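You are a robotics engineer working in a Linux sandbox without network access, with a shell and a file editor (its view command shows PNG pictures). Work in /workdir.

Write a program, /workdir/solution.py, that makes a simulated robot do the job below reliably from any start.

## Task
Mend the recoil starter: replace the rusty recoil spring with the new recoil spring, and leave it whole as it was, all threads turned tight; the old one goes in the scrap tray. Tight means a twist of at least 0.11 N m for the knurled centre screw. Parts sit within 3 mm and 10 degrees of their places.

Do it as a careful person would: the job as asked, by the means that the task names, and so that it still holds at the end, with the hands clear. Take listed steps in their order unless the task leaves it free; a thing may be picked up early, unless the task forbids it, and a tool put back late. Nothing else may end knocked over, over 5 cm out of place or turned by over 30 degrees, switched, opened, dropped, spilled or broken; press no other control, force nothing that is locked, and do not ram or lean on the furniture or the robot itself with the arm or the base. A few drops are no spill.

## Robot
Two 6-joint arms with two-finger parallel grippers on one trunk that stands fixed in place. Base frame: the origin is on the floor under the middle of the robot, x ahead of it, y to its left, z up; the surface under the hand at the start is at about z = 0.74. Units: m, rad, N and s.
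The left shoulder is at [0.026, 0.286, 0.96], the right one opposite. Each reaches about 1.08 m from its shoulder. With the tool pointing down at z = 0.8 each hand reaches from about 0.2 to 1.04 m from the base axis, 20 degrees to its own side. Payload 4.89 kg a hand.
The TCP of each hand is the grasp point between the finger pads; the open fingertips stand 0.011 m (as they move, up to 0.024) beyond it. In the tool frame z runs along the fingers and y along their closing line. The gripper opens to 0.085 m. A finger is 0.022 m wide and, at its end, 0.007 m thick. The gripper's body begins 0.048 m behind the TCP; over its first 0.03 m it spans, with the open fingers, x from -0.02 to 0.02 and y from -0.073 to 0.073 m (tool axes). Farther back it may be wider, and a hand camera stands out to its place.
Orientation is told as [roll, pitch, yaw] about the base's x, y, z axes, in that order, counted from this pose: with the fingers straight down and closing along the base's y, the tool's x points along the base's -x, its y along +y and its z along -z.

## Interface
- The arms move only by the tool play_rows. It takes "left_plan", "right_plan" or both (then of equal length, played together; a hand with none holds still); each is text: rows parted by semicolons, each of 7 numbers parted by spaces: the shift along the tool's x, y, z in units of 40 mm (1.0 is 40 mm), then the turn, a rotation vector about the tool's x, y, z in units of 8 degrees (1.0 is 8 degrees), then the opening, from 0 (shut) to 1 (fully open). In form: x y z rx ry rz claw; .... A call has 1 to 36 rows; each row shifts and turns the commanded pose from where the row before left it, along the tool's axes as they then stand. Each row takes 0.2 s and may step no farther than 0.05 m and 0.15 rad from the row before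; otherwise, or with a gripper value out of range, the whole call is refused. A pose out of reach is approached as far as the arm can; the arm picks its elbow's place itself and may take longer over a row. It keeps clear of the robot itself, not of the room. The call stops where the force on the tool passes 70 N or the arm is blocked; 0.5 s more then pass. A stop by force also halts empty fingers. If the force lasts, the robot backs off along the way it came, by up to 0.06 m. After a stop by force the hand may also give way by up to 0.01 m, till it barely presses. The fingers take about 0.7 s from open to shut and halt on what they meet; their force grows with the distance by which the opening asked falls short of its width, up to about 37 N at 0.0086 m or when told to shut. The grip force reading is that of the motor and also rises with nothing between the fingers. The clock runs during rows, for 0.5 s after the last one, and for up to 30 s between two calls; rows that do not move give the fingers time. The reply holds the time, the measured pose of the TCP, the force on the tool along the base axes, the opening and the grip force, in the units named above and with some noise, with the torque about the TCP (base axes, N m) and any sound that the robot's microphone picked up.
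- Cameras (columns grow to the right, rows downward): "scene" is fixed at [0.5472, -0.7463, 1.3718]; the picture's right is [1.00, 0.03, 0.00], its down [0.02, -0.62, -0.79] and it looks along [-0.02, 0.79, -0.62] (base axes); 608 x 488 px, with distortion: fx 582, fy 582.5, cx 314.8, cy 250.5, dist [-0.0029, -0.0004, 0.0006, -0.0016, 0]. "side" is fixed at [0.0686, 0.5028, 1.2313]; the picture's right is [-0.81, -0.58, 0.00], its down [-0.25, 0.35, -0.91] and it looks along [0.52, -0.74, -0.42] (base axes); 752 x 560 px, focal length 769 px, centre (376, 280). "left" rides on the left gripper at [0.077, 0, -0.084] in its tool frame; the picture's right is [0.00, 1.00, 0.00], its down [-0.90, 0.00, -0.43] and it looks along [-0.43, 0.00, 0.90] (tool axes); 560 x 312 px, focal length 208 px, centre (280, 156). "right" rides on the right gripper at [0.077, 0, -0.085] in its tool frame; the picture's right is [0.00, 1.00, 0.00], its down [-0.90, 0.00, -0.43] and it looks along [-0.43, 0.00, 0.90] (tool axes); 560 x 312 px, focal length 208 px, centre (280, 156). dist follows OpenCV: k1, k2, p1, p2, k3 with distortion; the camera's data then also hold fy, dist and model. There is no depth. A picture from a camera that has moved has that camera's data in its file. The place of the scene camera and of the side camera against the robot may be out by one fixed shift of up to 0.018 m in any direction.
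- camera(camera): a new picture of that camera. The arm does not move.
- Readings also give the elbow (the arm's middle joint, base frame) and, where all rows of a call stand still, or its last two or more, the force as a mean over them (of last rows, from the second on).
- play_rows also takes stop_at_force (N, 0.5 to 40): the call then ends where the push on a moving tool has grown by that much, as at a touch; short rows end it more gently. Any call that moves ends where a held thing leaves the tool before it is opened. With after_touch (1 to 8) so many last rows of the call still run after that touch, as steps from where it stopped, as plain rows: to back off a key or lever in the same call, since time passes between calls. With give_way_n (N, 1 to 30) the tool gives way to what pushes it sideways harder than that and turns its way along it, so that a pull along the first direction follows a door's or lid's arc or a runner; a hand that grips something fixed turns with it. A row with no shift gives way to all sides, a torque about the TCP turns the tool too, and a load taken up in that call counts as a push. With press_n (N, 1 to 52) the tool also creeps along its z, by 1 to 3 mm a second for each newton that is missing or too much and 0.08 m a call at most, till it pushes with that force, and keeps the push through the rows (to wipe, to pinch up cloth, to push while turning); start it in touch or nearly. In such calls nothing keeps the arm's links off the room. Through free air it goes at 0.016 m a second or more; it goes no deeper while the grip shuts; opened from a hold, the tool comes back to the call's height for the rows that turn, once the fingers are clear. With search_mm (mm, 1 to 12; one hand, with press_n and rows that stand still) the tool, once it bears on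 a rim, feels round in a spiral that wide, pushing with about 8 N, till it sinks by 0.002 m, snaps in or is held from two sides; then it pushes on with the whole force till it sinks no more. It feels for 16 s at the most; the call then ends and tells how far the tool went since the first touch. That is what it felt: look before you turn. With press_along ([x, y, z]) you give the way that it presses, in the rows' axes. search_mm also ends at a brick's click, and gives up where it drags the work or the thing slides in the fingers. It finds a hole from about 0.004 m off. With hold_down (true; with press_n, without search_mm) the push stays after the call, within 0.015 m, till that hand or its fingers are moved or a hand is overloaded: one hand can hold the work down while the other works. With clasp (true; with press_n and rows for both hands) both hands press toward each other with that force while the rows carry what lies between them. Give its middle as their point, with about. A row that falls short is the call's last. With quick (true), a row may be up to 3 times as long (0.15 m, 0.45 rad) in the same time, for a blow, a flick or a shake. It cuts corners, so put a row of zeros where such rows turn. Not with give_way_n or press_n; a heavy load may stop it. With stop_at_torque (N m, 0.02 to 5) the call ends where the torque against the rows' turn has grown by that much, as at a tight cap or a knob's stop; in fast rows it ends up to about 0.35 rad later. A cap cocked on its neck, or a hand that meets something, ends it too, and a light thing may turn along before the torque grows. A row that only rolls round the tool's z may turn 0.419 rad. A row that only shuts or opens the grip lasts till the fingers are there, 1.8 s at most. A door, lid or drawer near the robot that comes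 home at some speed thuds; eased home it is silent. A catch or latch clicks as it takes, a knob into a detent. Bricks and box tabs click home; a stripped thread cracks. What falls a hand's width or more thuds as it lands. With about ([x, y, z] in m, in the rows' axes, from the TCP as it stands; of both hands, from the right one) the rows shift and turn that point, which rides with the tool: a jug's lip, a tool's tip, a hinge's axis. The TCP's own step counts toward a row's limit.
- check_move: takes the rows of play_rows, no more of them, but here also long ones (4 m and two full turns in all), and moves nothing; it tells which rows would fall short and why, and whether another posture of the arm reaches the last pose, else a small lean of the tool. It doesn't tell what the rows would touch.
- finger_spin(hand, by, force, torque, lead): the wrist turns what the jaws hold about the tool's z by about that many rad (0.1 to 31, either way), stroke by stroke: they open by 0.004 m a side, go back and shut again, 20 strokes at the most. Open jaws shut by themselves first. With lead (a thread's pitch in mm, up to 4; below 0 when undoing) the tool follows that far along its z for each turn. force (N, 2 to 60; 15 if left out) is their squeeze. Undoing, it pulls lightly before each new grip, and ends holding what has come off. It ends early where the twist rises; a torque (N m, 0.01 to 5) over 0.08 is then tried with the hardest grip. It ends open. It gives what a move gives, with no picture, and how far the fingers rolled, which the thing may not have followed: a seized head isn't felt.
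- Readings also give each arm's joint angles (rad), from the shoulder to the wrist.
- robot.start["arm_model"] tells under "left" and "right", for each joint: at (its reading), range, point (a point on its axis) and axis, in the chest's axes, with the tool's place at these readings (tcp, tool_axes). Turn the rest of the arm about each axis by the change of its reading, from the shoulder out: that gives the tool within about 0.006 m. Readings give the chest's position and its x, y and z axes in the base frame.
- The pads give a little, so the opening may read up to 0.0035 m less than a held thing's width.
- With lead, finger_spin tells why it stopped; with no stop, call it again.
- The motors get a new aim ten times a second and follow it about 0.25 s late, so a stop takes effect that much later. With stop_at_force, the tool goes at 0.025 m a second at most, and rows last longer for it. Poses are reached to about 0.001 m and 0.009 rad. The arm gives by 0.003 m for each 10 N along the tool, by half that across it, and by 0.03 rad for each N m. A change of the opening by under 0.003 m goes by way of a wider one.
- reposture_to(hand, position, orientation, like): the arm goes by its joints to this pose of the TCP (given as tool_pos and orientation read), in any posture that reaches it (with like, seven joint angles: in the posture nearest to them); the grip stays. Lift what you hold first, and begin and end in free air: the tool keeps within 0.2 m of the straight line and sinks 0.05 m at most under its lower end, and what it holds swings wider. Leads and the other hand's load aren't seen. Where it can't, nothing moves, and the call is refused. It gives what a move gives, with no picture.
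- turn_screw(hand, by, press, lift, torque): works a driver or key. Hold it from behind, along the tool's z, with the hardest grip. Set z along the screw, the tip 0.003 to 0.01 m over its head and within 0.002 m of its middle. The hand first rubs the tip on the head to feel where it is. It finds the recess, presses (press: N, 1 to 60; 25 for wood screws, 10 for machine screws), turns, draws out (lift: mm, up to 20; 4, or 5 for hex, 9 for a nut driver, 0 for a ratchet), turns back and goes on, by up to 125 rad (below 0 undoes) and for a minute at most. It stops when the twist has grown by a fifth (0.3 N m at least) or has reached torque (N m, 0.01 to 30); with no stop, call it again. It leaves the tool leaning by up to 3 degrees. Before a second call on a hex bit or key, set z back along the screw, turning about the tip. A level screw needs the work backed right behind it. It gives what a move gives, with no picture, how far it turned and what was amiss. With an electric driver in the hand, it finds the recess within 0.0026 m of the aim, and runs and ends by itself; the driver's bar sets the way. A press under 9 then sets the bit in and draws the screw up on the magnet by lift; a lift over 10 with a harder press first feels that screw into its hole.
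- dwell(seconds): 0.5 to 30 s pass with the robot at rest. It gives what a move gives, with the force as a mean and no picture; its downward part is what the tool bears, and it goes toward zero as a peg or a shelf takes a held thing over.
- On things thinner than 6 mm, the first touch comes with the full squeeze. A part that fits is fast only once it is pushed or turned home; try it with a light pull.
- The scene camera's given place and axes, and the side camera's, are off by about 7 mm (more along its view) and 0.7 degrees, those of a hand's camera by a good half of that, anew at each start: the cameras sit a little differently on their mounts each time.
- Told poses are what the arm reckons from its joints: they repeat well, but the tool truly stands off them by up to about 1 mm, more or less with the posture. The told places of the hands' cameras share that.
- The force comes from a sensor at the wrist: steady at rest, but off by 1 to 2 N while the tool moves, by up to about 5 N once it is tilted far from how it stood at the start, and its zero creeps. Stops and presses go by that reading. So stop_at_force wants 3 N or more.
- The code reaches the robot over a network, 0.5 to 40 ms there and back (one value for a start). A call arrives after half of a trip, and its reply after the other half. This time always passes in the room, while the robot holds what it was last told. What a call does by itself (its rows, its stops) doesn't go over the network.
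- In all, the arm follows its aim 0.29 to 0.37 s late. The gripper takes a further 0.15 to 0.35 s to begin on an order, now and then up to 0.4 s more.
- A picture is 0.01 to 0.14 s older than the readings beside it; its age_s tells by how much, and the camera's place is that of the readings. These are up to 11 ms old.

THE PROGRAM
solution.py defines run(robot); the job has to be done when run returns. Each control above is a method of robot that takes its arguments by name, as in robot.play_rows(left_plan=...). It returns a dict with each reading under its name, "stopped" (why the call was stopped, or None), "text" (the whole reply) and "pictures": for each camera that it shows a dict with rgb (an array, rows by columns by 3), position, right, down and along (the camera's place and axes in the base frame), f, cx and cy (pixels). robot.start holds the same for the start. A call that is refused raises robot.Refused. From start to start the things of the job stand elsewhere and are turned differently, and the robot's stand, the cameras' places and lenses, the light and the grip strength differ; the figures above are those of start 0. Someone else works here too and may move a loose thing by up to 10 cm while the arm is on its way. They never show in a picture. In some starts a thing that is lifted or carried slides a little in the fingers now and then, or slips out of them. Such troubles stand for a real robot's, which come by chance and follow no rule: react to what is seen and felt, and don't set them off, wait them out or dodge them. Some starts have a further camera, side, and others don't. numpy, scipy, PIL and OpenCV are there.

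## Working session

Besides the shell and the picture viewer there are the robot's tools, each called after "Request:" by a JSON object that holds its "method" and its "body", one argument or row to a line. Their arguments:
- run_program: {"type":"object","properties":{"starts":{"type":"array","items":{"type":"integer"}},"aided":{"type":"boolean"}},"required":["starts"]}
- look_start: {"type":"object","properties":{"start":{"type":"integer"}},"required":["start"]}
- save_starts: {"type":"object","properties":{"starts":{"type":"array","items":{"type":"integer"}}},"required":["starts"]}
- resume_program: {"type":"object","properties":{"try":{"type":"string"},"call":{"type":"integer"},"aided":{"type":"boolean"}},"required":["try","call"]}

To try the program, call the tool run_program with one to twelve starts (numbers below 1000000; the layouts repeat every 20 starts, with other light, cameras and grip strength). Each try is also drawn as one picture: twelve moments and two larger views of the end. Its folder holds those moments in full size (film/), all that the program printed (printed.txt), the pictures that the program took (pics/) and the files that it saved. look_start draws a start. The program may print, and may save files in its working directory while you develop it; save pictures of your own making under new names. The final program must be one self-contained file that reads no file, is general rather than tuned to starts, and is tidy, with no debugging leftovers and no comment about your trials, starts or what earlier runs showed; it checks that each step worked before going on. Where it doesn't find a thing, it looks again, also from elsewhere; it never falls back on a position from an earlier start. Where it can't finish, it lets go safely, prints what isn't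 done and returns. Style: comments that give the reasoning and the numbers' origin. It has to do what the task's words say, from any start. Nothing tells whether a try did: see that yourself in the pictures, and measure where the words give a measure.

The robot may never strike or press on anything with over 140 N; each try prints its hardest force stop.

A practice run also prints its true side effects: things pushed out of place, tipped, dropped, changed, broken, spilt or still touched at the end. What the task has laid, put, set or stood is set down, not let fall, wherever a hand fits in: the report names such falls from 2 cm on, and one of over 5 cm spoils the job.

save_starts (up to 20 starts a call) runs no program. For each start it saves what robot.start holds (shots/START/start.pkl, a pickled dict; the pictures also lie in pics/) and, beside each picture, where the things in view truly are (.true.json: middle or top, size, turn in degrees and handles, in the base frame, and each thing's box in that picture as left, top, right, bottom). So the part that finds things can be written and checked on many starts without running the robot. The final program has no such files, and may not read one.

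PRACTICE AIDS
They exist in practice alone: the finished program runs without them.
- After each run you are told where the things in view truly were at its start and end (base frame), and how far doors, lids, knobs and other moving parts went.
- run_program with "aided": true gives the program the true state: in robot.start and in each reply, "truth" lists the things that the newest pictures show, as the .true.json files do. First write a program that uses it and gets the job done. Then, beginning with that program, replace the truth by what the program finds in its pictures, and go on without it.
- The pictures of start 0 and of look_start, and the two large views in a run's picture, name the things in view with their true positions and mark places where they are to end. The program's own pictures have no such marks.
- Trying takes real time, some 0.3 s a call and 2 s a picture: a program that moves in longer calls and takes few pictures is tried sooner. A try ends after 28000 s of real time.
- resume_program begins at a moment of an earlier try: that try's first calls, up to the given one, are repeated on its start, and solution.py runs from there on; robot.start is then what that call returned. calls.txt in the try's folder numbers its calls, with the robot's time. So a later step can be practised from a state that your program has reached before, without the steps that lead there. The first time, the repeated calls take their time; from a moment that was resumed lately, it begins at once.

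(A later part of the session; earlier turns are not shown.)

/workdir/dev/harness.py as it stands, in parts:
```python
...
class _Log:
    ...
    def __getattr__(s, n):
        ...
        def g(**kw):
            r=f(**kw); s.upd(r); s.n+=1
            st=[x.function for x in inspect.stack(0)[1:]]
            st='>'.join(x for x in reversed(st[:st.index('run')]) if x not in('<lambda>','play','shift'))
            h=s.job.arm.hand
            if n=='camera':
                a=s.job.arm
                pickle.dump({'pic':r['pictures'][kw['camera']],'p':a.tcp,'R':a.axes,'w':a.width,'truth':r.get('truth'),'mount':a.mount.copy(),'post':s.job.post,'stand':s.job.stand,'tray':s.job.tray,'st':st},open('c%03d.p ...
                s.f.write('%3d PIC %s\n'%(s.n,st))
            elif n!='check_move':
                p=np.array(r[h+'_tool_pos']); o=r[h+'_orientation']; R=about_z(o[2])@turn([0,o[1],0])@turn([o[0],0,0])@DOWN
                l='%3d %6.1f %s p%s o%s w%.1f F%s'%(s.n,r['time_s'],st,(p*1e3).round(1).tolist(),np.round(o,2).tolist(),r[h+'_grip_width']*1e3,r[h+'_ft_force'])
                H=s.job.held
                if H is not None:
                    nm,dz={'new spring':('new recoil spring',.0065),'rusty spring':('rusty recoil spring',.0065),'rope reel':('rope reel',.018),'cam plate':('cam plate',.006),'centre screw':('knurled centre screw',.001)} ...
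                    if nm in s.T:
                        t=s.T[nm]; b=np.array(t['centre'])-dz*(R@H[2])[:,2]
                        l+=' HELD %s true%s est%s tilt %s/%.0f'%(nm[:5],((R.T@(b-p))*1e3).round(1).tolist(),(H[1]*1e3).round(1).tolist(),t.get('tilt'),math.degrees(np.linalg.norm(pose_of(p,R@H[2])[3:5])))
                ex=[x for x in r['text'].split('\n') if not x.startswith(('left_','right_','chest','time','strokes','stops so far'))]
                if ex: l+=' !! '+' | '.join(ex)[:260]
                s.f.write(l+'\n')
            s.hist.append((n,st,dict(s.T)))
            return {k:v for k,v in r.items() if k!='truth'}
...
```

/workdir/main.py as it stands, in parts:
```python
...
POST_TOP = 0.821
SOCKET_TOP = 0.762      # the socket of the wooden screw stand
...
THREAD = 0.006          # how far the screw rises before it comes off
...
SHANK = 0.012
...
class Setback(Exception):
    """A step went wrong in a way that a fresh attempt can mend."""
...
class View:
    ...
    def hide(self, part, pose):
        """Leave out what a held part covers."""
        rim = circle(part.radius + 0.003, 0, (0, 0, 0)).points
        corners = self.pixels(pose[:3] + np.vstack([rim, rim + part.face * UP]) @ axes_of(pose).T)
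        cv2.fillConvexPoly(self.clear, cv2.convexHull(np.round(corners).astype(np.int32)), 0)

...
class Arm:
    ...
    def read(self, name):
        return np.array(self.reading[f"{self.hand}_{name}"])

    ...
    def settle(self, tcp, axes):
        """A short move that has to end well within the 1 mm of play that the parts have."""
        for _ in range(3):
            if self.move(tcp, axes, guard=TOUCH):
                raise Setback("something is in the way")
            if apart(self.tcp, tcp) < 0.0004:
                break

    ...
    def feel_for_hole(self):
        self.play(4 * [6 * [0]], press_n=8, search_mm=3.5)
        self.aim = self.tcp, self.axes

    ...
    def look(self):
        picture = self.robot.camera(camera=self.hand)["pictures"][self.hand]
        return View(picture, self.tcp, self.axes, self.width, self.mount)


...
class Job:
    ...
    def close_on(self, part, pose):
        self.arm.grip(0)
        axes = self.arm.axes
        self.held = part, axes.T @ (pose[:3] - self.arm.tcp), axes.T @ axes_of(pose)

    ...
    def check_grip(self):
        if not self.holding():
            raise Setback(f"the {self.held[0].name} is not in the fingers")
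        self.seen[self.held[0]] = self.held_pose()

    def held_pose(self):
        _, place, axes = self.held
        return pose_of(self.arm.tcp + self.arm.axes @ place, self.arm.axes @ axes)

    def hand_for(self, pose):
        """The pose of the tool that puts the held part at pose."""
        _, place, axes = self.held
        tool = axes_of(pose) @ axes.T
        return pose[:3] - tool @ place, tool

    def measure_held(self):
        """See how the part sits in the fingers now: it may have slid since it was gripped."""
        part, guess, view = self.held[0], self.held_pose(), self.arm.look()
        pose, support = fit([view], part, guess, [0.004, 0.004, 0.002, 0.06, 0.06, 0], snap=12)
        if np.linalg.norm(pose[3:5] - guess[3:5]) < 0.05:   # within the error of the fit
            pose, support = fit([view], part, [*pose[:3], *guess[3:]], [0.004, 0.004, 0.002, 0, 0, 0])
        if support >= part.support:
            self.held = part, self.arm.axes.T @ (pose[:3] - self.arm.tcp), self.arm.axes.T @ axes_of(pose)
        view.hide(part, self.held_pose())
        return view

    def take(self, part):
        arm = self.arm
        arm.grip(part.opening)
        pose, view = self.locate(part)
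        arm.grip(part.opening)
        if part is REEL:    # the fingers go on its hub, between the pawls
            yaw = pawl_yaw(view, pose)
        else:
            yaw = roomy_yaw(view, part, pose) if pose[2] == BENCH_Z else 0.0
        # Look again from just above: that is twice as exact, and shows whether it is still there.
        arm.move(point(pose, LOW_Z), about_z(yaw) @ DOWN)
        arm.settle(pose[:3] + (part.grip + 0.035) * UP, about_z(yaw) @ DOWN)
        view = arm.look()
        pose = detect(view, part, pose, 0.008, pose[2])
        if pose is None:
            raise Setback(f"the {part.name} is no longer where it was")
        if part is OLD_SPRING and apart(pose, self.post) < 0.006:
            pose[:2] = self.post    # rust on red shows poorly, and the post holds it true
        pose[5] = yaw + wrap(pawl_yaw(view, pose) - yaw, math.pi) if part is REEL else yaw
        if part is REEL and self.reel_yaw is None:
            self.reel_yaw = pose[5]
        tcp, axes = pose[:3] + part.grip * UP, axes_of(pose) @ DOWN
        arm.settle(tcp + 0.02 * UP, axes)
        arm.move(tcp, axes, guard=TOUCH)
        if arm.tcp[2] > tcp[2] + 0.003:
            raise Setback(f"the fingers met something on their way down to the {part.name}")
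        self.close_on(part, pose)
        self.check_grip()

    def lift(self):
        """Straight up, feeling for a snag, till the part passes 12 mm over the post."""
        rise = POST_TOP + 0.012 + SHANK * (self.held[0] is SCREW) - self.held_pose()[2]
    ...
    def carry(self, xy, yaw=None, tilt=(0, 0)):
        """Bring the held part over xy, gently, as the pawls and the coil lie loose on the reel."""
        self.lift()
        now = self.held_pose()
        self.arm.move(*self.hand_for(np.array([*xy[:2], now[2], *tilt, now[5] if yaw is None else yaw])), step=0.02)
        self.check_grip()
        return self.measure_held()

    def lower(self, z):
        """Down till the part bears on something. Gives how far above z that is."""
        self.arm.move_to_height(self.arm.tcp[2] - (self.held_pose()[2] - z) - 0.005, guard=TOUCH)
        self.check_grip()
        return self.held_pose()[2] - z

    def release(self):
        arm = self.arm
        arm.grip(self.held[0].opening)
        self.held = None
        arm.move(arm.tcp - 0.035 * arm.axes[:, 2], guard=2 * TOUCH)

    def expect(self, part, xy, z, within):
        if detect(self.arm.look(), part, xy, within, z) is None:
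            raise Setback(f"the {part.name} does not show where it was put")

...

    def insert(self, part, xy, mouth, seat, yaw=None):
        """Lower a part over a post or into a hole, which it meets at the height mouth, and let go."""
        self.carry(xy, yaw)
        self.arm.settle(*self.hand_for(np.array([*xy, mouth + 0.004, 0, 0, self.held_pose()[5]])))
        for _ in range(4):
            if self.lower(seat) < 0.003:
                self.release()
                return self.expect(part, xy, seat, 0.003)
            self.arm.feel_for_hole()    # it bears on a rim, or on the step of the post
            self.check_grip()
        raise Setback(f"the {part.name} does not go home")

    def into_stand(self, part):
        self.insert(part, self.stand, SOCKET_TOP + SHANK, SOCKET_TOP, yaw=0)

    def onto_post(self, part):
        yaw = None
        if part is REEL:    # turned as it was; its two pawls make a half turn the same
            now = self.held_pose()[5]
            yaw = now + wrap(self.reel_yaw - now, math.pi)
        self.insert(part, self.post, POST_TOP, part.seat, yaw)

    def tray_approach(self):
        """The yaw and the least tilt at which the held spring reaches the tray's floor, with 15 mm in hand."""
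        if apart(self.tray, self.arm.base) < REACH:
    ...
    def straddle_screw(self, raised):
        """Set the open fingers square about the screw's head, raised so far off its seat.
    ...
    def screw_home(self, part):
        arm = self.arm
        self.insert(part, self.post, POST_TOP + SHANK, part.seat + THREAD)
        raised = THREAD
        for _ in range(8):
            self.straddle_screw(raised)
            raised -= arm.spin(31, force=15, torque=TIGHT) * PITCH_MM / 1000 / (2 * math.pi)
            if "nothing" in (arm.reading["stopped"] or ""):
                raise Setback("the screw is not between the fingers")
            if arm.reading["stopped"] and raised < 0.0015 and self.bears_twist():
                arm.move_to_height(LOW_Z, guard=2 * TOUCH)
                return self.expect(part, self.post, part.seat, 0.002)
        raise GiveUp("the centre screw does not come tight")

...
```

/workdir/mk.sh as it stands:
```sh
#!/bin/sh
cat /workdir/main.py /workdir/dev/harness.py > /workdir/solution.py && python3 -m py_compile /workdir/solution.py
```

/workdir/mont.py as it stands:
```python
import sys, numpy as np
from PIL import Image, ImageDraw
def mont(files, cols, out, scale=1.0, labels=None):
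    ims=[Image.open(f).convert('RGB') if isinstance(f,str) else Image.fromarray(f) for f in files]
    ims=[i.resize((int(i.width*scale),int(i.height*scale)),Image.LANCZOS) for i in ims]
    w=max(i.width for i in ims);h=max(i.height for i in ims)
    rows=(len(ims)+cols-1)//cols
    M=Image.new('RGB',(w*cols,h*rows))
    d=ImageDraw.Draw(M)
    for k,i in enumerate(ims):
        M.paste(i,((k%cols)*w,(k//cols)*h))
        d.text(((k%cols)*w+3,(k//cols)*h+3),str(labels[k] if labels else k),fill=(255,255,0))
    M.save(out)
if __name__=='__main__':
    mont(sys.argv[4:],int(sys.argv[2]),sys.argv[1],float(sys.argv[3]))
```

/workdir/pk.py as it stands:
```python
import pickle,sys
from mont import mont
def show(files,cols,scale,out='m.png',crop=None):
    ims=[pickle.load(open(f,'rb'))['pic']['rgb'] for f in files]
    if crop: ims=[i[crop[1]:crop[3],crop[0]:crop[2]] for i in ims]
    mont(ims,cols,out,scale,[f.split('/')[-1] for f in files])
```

```bash
cd /workdir && python3 -c "
from pk import show
show(['runs/019_start2/c202.pkl','runs/019_start2/c226.pkl','runs/019_start2/c208.pkl','runs/019_start2/c231.pkl'],2,3,crop=(170,40,390,220))"; grep -n 'HELD' runs/019_start2/log.txt | cut -c1-250 | head -90
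```

```text
53: 53  265.4 into_stand>insert>carry>lift>move_to_height>move p[510.3, 20.9, 870.4] o[0.01, -0.0, 1.94] w23.9 F[0.2, 0.0, -1.0] HELD knurl true[0.9, 0.4, 25.4] est[0.1, -0.3, 25.5] tilt 1/1
54: 54  269.2 into_stand>insert>carry>move p[500.3, -143.9, 870.4] o[-0.0, -0.0, 0.0] w23.9 F[0.1, 0.1, -0.6] HELD knurl true[0.3, -1.1, 25.4] est[0.1, -0.3, 25.5] tilt 1/0
56: 56  273.1 into_stand>insert>settle>move p[498.6, -144.4, 805.3] o[-0.0, -0.0, 0.0] w23.9 F[0.2, -0.1, -0.2] HELD knurl true[-0.4, -0.6, 26.3] est[-0.7, 0.1, 26.9] tilt 1/0
57: 57  274.4 into_stand>insert>settle>move p[498.6, -144.4, 805.3] o[-0.0, -0.0, 0.0] w23.9 F[0.3, -0.2, -0.2] HELD knurl true[-0.4, -0.6, 26.3] est[-0.7, 0.1, 26.9] tilt 1/0
58: 58  275.7 into_stand>insert>settle>move p[499.5, -144.0, 804.9] o[-0.0, -0.0, 0.0] w23.9 F[0.0, -0.2, -0.4] HELD knurl true[-0.5, -1.0, 25.9] est[-0.7, 0.1, 26.9] tilt 1/0
59: 59  277.4 into_stand>insert>lower>move_to_height>move p[499.4, -143.9, 788.0] o[-0.0, -0.0, 0.0] w23.9 F[0.6, -0.6, 1.5] HELD knurl true[-0.6, -1.1, 26.0] est[-0.7, 0.1, 26.9] tilt 1/0 | stopped in row 6 (left hand): the force on the tool changed
60: 60  278.9 into_stand>insert>release>grip p[499.4, -143.9, 788.0] o[-0.0, -0.0, 0.0] w38.4 F[0.4, -0.2, 0.5] HELD knurl true[-0.6, -1.1, 26.0] est[-0.7, 0.1, 26.9] tilt 0/0
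78: 78  304.4 onto_bench>carry>lift>move_to_height>move p[509.3, 20.4, 861.6] o[0.0, 0.0, -0.0] w25.8 F[0.0, 0.1, -0.9] HELD cam p true[-0.8, -0.5, 29.6] est[-0.3, -0.2, 29.4] tilt 0/0
79: 79  307.5 onto_bench>carry>move p[469.3, 206.0, 860.6] o[0.0, 0.0, -0.0] w25.8 F[0.1, -0.5, -0.6] HELD cam p true[-0.8, -0.1, 29.6] est[-0.3, -0.2, 29.4] tilt 0/0
81: 81  312.3 onto_bench>lower>move_to_height>move p[469.7, 205.6, 769.4] o[0.0, 0.0, -0.0] w25.8 F[0.0, -0.1, 1.2] HELD cam p true[-1.3, -0.7, 29.4] est[-0.4, 0.1, 30.1] tilt 0/0 | stopped in row 21 (left hand): the force on the tool changed by as m
82: 82  313.6 onto_bench>release>grip p[469.7, 205.6, 769.4] o[0.0, 0.0, -0.0] w39.9 F[0.2, -0.1, 0.8] HELD cam p true[-0.3, -0.7, 29.4] est[-0.4, 0.1, 30.1] tilt 0/0
98: 98  343.4 onto_bench>carry>lift>move_to_height>move p[509.2, 21.1, 871.6] o[0.0, 0.0, -1.59] w55.9 F[0.7, 0.2, -1.3] HELD rope  true[-1.1, 0.8, 38.6] est[-0.3, 0.4, 38.8] tilt 0/0
99: 99  346.7 onto_bench>carry>move p[349.9, 160.2, 871.9] o[0.0, 0.0, -1.59] w55.9 F[0.7, -0.4, -0.8] HELD rope  true[-0.2, 0.1, 38.9] est[-0.3, 0.4, 38.8] tilt 0/0
101:101  351.5 onto_bench>lower>move_to_height>move p[349.7, 161.0, 778.4] o[0.0, 0.0, -1.59] w55.9 F[0.4, 0.0, 0.8] HELD rope  true[-1.0, 0.3, 38.4] est[-0.6, 0.0, 39.3] tilt 0/0 | stopped in row 21 (left hand): the force on the tool changed by as m
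102:102  353.0 onto_bench>release>grip p[349.7, 161.0, 778.4] o[0.0, 0.0, -1.59] w69.9 F[0.3, 0.4, 0.5] HELD rope  true[-1.0, 0.3, 38.4] est[-0.6, 0.0, 39.3] tilt 0/0
119:119  384.3 into_tray>lift>move_to_height>move p[509.6, 21.0, 858.0] o[0.0, -0.0, 0.0] w52.1 F[0.4, 0.5, -1.5] HELD rusty true[0.7, -0.0, 25.5] est[0.8, -0.1, 25.7] tilt 0/0
120:120  388.5 into_tray>carry>move p[470.3, -285.0, 858.0] o[-0.0, -0.0, 0.0] w52.1 F[0.2, 0.7, -1.3] HELD rusty true[0.4, -1.0, 25.5] est[0.8, -0.1, 25.7] tilt 0/0
122:122  393.2 into_tray>lower>move_to_height>move p[470.8, -285.2, 769.7] o[-0.0, -0.0, 0.0] w52.1 F[0.3, 0.3, 0.8] HELD rusty true[0.9, -0.8, 25.2] est[0.4, 0.2, 25.6] tilt 0/0 | stopped in row 20 (left hand): the force on the tool changed by as mu
123:123  394.5 into_tray>release>grip p[470.9, -285.2, 769.7] o[-0.0, -0.0, 0.0] w66.1 F[0.2, 0.4, 0.4] HELD rusty true[1.0, -0.8, 26.2] est[0.4, 0.2, 25.6] tilt 0/0
138:138  420.3 onto_post>insert>carry>lift>move_to_height>move p[429.9, -124.9, 858.7] o[0.0, 0.0, 0.0] w51.7 F[0.4, 0.4, -1.5] HELD new r true[-0.2, -0.1, 25.2] est[-0.0, -0.1, 25.3] tilt 0/0
139:139  423.2 onto_post>insert>carry>move p[510.0, 20.6, 858.4] o[0.0, 0.0, 0.0] w51.7 F[0.1, -0.1, -1.3] HELD new r true[-0.1, -0.6, 25.9] est[-0.0, -0.1, 25.3] tilt 0/0
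141:141  424.7 onto_post>insert>settle>move p[510.0, 20.9, 849.6] o[0.0, 0.0, 0.0] w51.7 F[0.0, 0.2, -0.7] HELD new r true[-1.1, -0.9, 25.1] est[0.1, 0.1, 25.0] tilt 0/0
142:142  425.9 onto_post>insert>settle>move p[510.0, 20.8, 849.6] o[0.0, 0.0, 0.0] w51.7 F[0.1, 0.1, -0.8] HELD new r true[-1.1, -0.8, 25.1] est[0.1, 0.1, 25.0] tilt 0/0
143:143  429.9 onto_post>insert>lower>move_to_height>move p[510.3, 20.5, 779.3] o[0.0, 0.0, 0.0] w51.7 F[0.0, 0.2, 1.4] HELD new r true[-0.8, -0.5, 24.8] est[0.1, 0.1, 25.0] tilt 0/0 | stopped in row 17 (left hand): the force on the tool changed by a
144:144  431.2 onto_post>insert>release>grip p[510.3, 20.5, 779.2] o[0.0, 0.0, 0.0] w65.7 F[0.0, 0.1, 0.5] HELD new r true[-0.8, -0.5, 24.7] est[0.1, 0.1, 25.0] tilt 0/0
160:160  462.6 onto_post>insert>carry>lift>move_to_height>move p[349.3, 160.5, 872.3] o[0.0, -0.0, -1.57] w55.9 F[0.4, 0.3, -1.5] HELD rope  true[-0.4, 0.7, 39.3] est[0.5, -0.2, 39.3] tilt 0/0
161:161  465.9 onto_post>insert>carry>move p[509.9, 20.1, 872.0] o[0.0, 0.0, -1.58] w55.9 F[0.1, 0.8, -0.9] HELD rope  true[-0.1, 0.1, 40.0] est[0.5, -0.2, 39.3] tilt 0/0
163:163  467.4 onto_post>insert>settle>move p[509.7, 20.8, 864.9] o[0.0, 0.0, -1.58] w55.9 F[0.7, 0.5, -0.8] HELD rope  true[0.2, 0.3, 39.9] est[-0.0, 0.1, 40.0] tilt 0/0
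164:164  470.9 onto_post>insert>lower>move_to_height>move p[510.0, 20.9, 806.6] o[0.0, 0.0, -1.58] w55.9 F[0.3, 0.4, 0.6] HELD rope  true[0.1, 0.0, 39.6] est[-0.0, 0.1, 40.0] tilt 0/0 | stopped in row 15 (left hand): the force on the tool changed by 
165:165  472.1 onto_post>insert>release>grip p[510.0, 20.9, 806.6] o[0.0, 0.0, -1.58] w69.9 F[0.4, 0.4, 0.6] HELD rope  true[0.1, 0.0, 39.6] est[-0.0, 0.1, 40.0] tilt 0/0
181:181  501.3 onto_post>insert>carry>lift>move_to_height>move p[469.3, 205.6, 861.5] o[0.0, 0.0, -0.01] w25.8 F[0.0, 0.5, -0.8] HELD cam p true[-0.7, 0.3, 28.5] est[0.5, 0.3, 28.7] tilt 0/0
182:182  504.4 onto_post>insert>carry>move p[510.0, 20.5, 862.6] o[-0.0, -0.0, -0.01] w25.8 F[0.2, 0.8, -0.3] HELD cam p true[-0.9, -0.4, 28.6] est[0.5, 0.3, 28.7] tilt 0/0
184:184  505.9 onto_post>insert>settle>move p[509.2, 20.5, 855.2] o[-0.0, -0.0, -0.01] w25.8 F[0.2, 0.5, 0.0] HELD cam p true[-0.7, -0.4, 29.2] est[-0.2, 0.1, 29.6] tilt 0/0
185:185  507.6 onto_post>insert>lower>move_to_height>move p[509.3, 20.8, 838.0] o[-0.0, -0.0, -0.01] w25.8 F[0.2, 0.5, 1.1] HELD cam p true[-0.6, -0.7, 29.0] est[-0.2, 0.1, 29.6] tilt 0/0 | stopped in row 6 (left hand): the force on the tool changed 
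186:186  509.1 onto_post>insert>release>grip p[509.3, 20.8, 838.0] o[-0.0, -0.0, -0.01] w39.9 F[0.3, 0.7, 0.6] HELD cam p true[-0.6, -0.7, 29.0] est[-0.2, 0.1, 29.6] tilt 0/0
200:200  532.9 screw_home>insert>carry>lift>move_to_height>move p[499.7, -143.8, 870.5] o[0.0, -0.0, -0.01] w23.9 F[0.6, 0.6, -0.7] HELD knurl true[-0.2, -0.2, 25.5] est[0.2, -0.1, 25.6] tilt 0/0
201:201  535.7 screw_home>insert>carry>move p[509.8, 20.5, 870.5] o[0.0, -0.0, -0.01] w23.9 F[0.4, 0.5, -0.6] HELD knurl true[-0.1, -0.5, 25.5] est[0.2, -0.1, 25.6] tilt 0/0
203:203  537.2 screw_home>insert>settle>move p[509.4, 20.1, 865.8] o[0.02, 0.08, -0.01] w23.9 F[0.5, 0.7, 0.0] HELD knurl true[-0.6, -0.6, 25.8] est[-2.2, 0.1, 28.1] tilt 5/0
204:204  538.5 screw_home>insert>settle>move p[509.6, 20.1, 864.7] o[0.03, 0.08, -0.0] w23.9 F[0.3, 0.4, 0.0] HELD knurl true[-0.4, -0.8, 25.7] est[-2.2, 0.1, 28.1] tilt 5/0
205:205  539.7 screw_home>insert>lower>move_to_height>move p[510.1, 19.8, 859.1] o[0.03, 0.08, -0.0] w23.9 F[0.5, 0.4, 1.9] HELD knurl true[0.1, -0.5, 25.2] est[-2.2, 0.1, 28.1] tilt 5/0 | stopped in row 4 (left hand): the force on the tool changed b
206:206  541.0 screw_home>insert>release>grip p[510.1, 19.8, 859.1] o[0.03, 0.08, -0.0] w38.4 F[0.3, 0.7, 1.0] HELD knurl true[-143.9, -20.6, 95.7] est[-2.2, 0.1, 28.1] tilt 180/0
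225:224  568.4 screw_home>insert>carry>lift>move_to_height>move p[645.9, 1.4, 870.5] o[-0.0, -0.0, 0.0] w23.9 F[0.6, 0.9, -0.9] HELD knurl true[-0.1, -0.4, 13.5] est[0.0, -0.2, 25.8] tilt 180/0
226:225  570.9 screw_home>insert>carry>move p[509.7, 21.4, 870.0] o[-0.0, -0.0, 0.0] w23.9 F[1.2, 1.0, -0.5] HELD knurl true[-0.3, -0.4, 13.0] est[0.0, -0.2, 25.8] tilt 180/0
228:227  572.4 screw_home>insert>settle>move p[508.7, 20.5, 864.3] o[-0.0, -0.0, 0.0] w23.9 F[0.6, 0.9, -0.2] HELD knurl true[-0.3, -0.5, 13.3] est[-1.2, 0.2, 27.1] tilt 180/0
229:228  574.1 screw_home>insert>lower>move_to_height>move p[508.5, 20.6, 849.7] o[-0.0, -0.0, 0.0] w23.9 F[0.9, 0.8, 0.1] HELD knurl true[-0.5, -0.6, 13.7] est[-1.2, 0.2, 27.1] tilt 180/0
230:229  575.3 screw_home>insert>release>grip p[508.5, 20.6, 849.8] o[-0.0, -0.0, 0.0] w38.4 F[0.9, 0.9, 0.8] HELD knurl true[-0.5, -0.6, 15.8] est[-1.2, 0.2, 27.1] tilt 180/0
```

View /workdir/m.png

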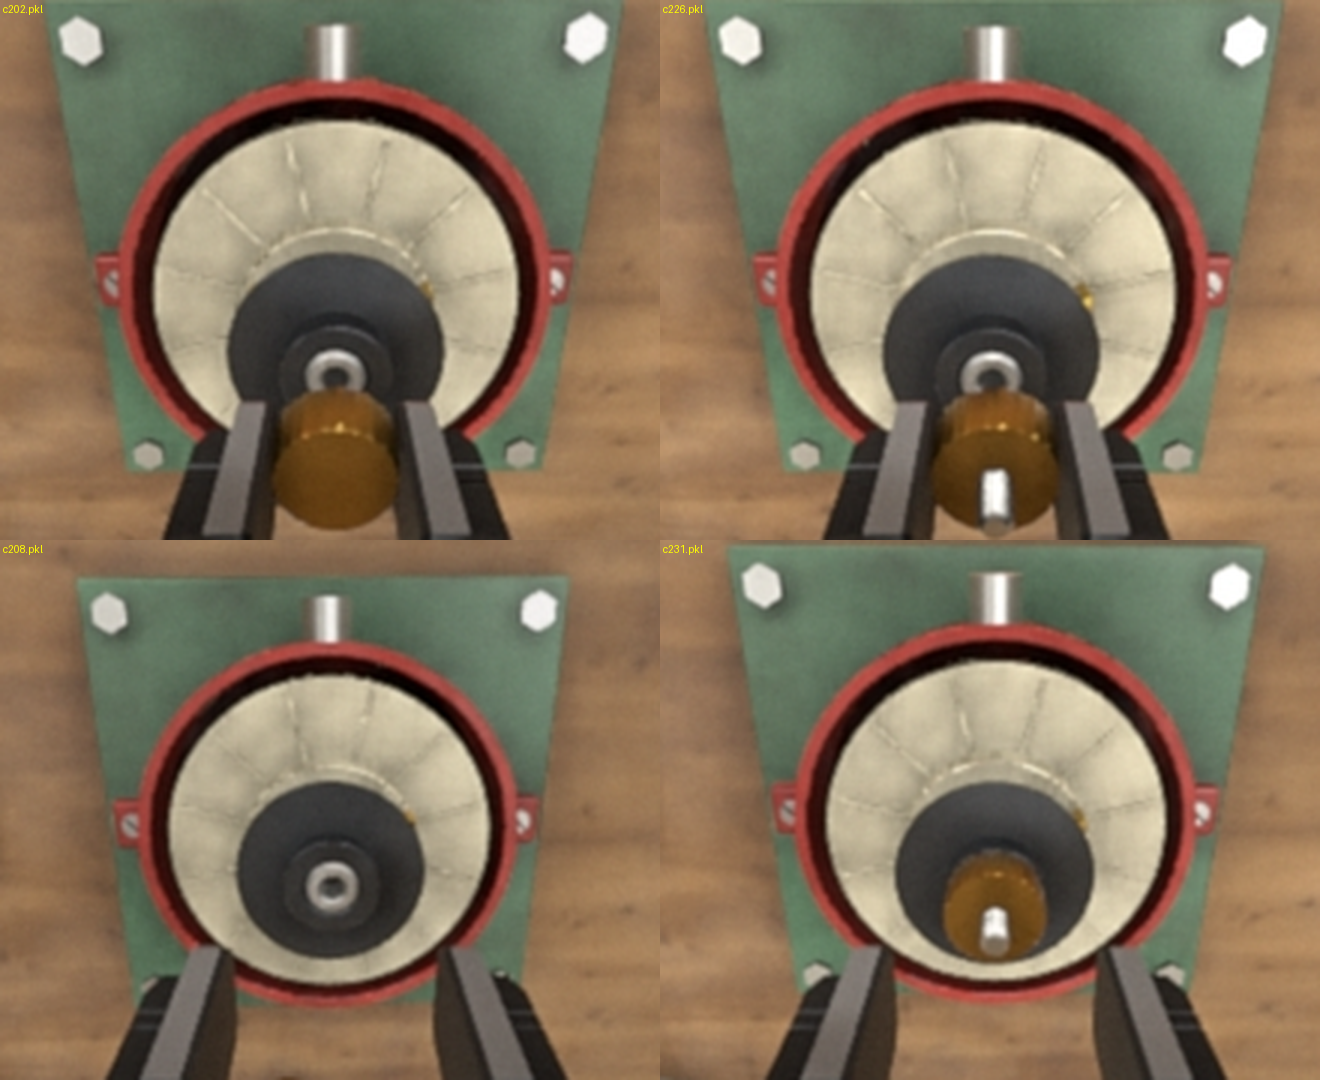

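```bash
cd /workdir && python3 - <<'E'
s=open('main.py').read()
old=s[s.index("    def measure_held(self):"):s.index("    def take(self, part):")]
new='''    def measure_held(self):
        view = self.arm.look()
        view.hide(self.held[0], self.held_pose())
        return view

'''
s=s.replace(old,new)
old=s[s.index("    def insert(self, part"):s.index("    def onto_post(self, part):")]
new='''    def insert(self, part, xy, mouth, seat, yaw=None):
        """Lower a part over a post or into a hole, which it meets at the height mouth."""
        self.carry(xy, yaw)
        self.arm.settle(*self.hand_for(np.array([*xy, mouth + 0.004, 0, 0, self.held_pose()[5]])))
        for _ in range(4):
            if self.lower(seat) < 0.003:
                return
            self.arm.feel_for_hole()    # it bears on a rim, or on the step of the post
            self.check_grip()
        raise Setback(f"the {part.name} does not go home")

    def into_stand(self, part):
        self.insert(part, self.stand, SOCKET_TOP + SHANK, SOCKET_TOP, yaw=0)
        self.release()
        self.expect(part, self.stand, SOCKET_TOP, 0.003)

'''
s=s.replace(old,new)
s=s.replace('''        self.insert(part, self.post, POST_TOP, part.seat, yaw)
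''','''        self.insert(part, self.post, POST_TOP, part.seat, yaw)
        self.release()
        self.expect(part, self.post, part.seat, 0.003)
''')
s=s.replace('''        raised = THREAD
        for _ in range(8):
            self.straddle_screw(raised)
            raised -=''','''        raised, self.held = THREAD, None
        for _ in range(8):
            if raised < THREAD:
                self.straddle_screw(raised)
            raised -=''')
s=s.replace('''        self.close_on(part, pose)
        self.check_grip()

    def lift''','''        self.close_on(part, pose)
        self.check_grip()
        arm.look()

    def lift''')
open('main.py','w').write(s)
h=open('dev/harness.py').read()
h=h.replace("if not x.startswith(('left_','right_',","if 'joints allow' not in x and not x.startswith(('left_','right_',")
h=h.replace("'st':st}","'st':st,'held':s.job.held and (s.job.held[0].name,*s.job.held[1:])}")
h=h.replace("[:260]","[:420]")
open('dev/harness.py','w').write(h)
E
./mk.sh
```

```text
(no output)
```

Request:
{"method": "run_program", "body": {
  "starts": [2,6],
  "aided": true
}}

```text
start 2: the program ran to its end; ended at 724 s after 242 calls; force stops 0; side effects: none; picture: runs/020_start2/film.png
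truly, at the start (base frame, m): new recoil spring middle [0.431, -0.125, 0.747], turned 6.0 degrees; rope reel middle [0.51, 0.02, 0.785], turned -90.0 degrees; yellow starter pawl middle [0.51, 0.002, 0.8], turned -90.0 degrees; yellow starter pawl middle [0.51, 0.039, 0.8], turned 90.0 degrees; cam plate middle [0.51, 0.02, 0.815], turned -90.0 degrees; knurled centre screw middle [0.51, 0.02, 0.823], turned -90.0 degrees; scrap tray top [0.47, -0.285, 0.744], turned 90.0 degrees; starter leaflet middle [0.754, -0.097, 0.873], turned -106.0 degrees; scrap tray middle [0.47, -0.285, 0.754], turned -90.0 degrees
truly, at the end (base frame, m): new recoil spring middle [0.51, 0.021, 0.761], turned 7.0 degrees; rope reel middle [0.51, 0.02, 0.785], turned -89.0 degrees; yellow starter pawl middle [0.511, 0.001, 0.8], turned -89.0 degrees; yellow starter pawl middle [0.51, 0.038, 0.8], turned 91.0 degrees; cam plate middle [0.51, 0.021, 0.815], turned -90.0 degrees; knurled centre screw middle [0.51, 0.02, 0.823], turned -27.0 degrees; rusty recoil spring middle [0.47, -0.288, 0.75], turned -90.0 degrees; scrap tray top [0.47, -0.285, 0.744], turned 90.0 degrees; starter leaflet middle [0.754, -0.097, 0.873], turned -106.0 degrees; scrap tray middle [0.47, -0.285, 0.754], turned -90.0 degrees; bronze pivot bush middle [0.54, -0.62, 0.757], turned -90.0 degrees; bronze pivot bush middle [0.54, -0.67, 0.757], turned -90.0 degrees; rubber damper middle [0.598, -0.62, 0.756], turned -90.0 degrees; rubber damper middle [0.598, -0.67, 0.756], turned -90.0 degrees
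Trying again: the new spring is no longer where it was.
The screw bears a twist of 0.02 N m.
The starter is mended, and the rusty spring is in the scrap tray.

start 6: the program ran to its end; ended at 741 s after 239 calls; force stops 0; side effects: none; picture: runs/020_start6/film.png
truly, at the start (base frame, m): new recoil spring middle [0.386, 0.041, 0.747], turned -140.0 degrees; rope reel middle [0.56, 0.17, 0.785], turned -90.0 degrees; yellow starter pawl middle [0.56, 0.152, 0.8], turned -90.0 degrees; yellow starter pawl middle [0.56, 0.189, 0.8], turned 90.0 degrees; cam plate middle [0.56, 0.17, 0.815], turned -90.0 degrees; knurled centre screw middle [0.56, 0.17, 0.823], turned -90.0 degrees; scrap tray top [0.52, -0.135, 0.744], turned 90.0 degrees; scrap tray middle [0.52, -0.135, 0.754], turned -90.0 degrees; starter leaflet middle [0.867, 0.076, 0.873], turned -107.0 degrees
truly, at the end (base frame, m): new recoil spring middle [0.56, 0.17, 0.761], turned -140.0 degrees; rope reel middle [0.559, 0.17, 0.785], turned -88.0 degrees; yellow starter pawl middle [0.56, 0.151, 0.8], turned -88.0 degrees; yellow starter pawl middle [0.559, 0.189, 0.8], turned 92.0 degrees; cam plate middle [0.561, 0.17, 0.815], turned -90.0 degrees; knurled centre screw middle [0.56, 0.17, 0.823], turned -24.0 degrees; rusty recoil spring middle [0.522, -0.136, 0.75], turned -90.0 degrees; scrap tray top [0.52, -0.135, 0.744], turned 90.0 degrees; starter leaflet middle [0.867, 0.076, 0.873], turned -107.0 degrees; scrap tray middle [0.52, -0.135, 0.754], turned -90.0 degrees; bronze pivot bush middle [0.59, -0.52, 0.757], turned -90.0 degrees; bronze pivot bush middle [0.59, -0.47, 0.757], turned -90.0 degrees; rubber damper middle [0.648, -0.52, 0.756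], turned -90.0 degrees; rubber damper middle [0.648, -0.47, 0.756], turned -90.0 degrees
The screw bears a twist of 0.02 N m.
The starter is mended, and the rusty spring is in the scrap tray.
```

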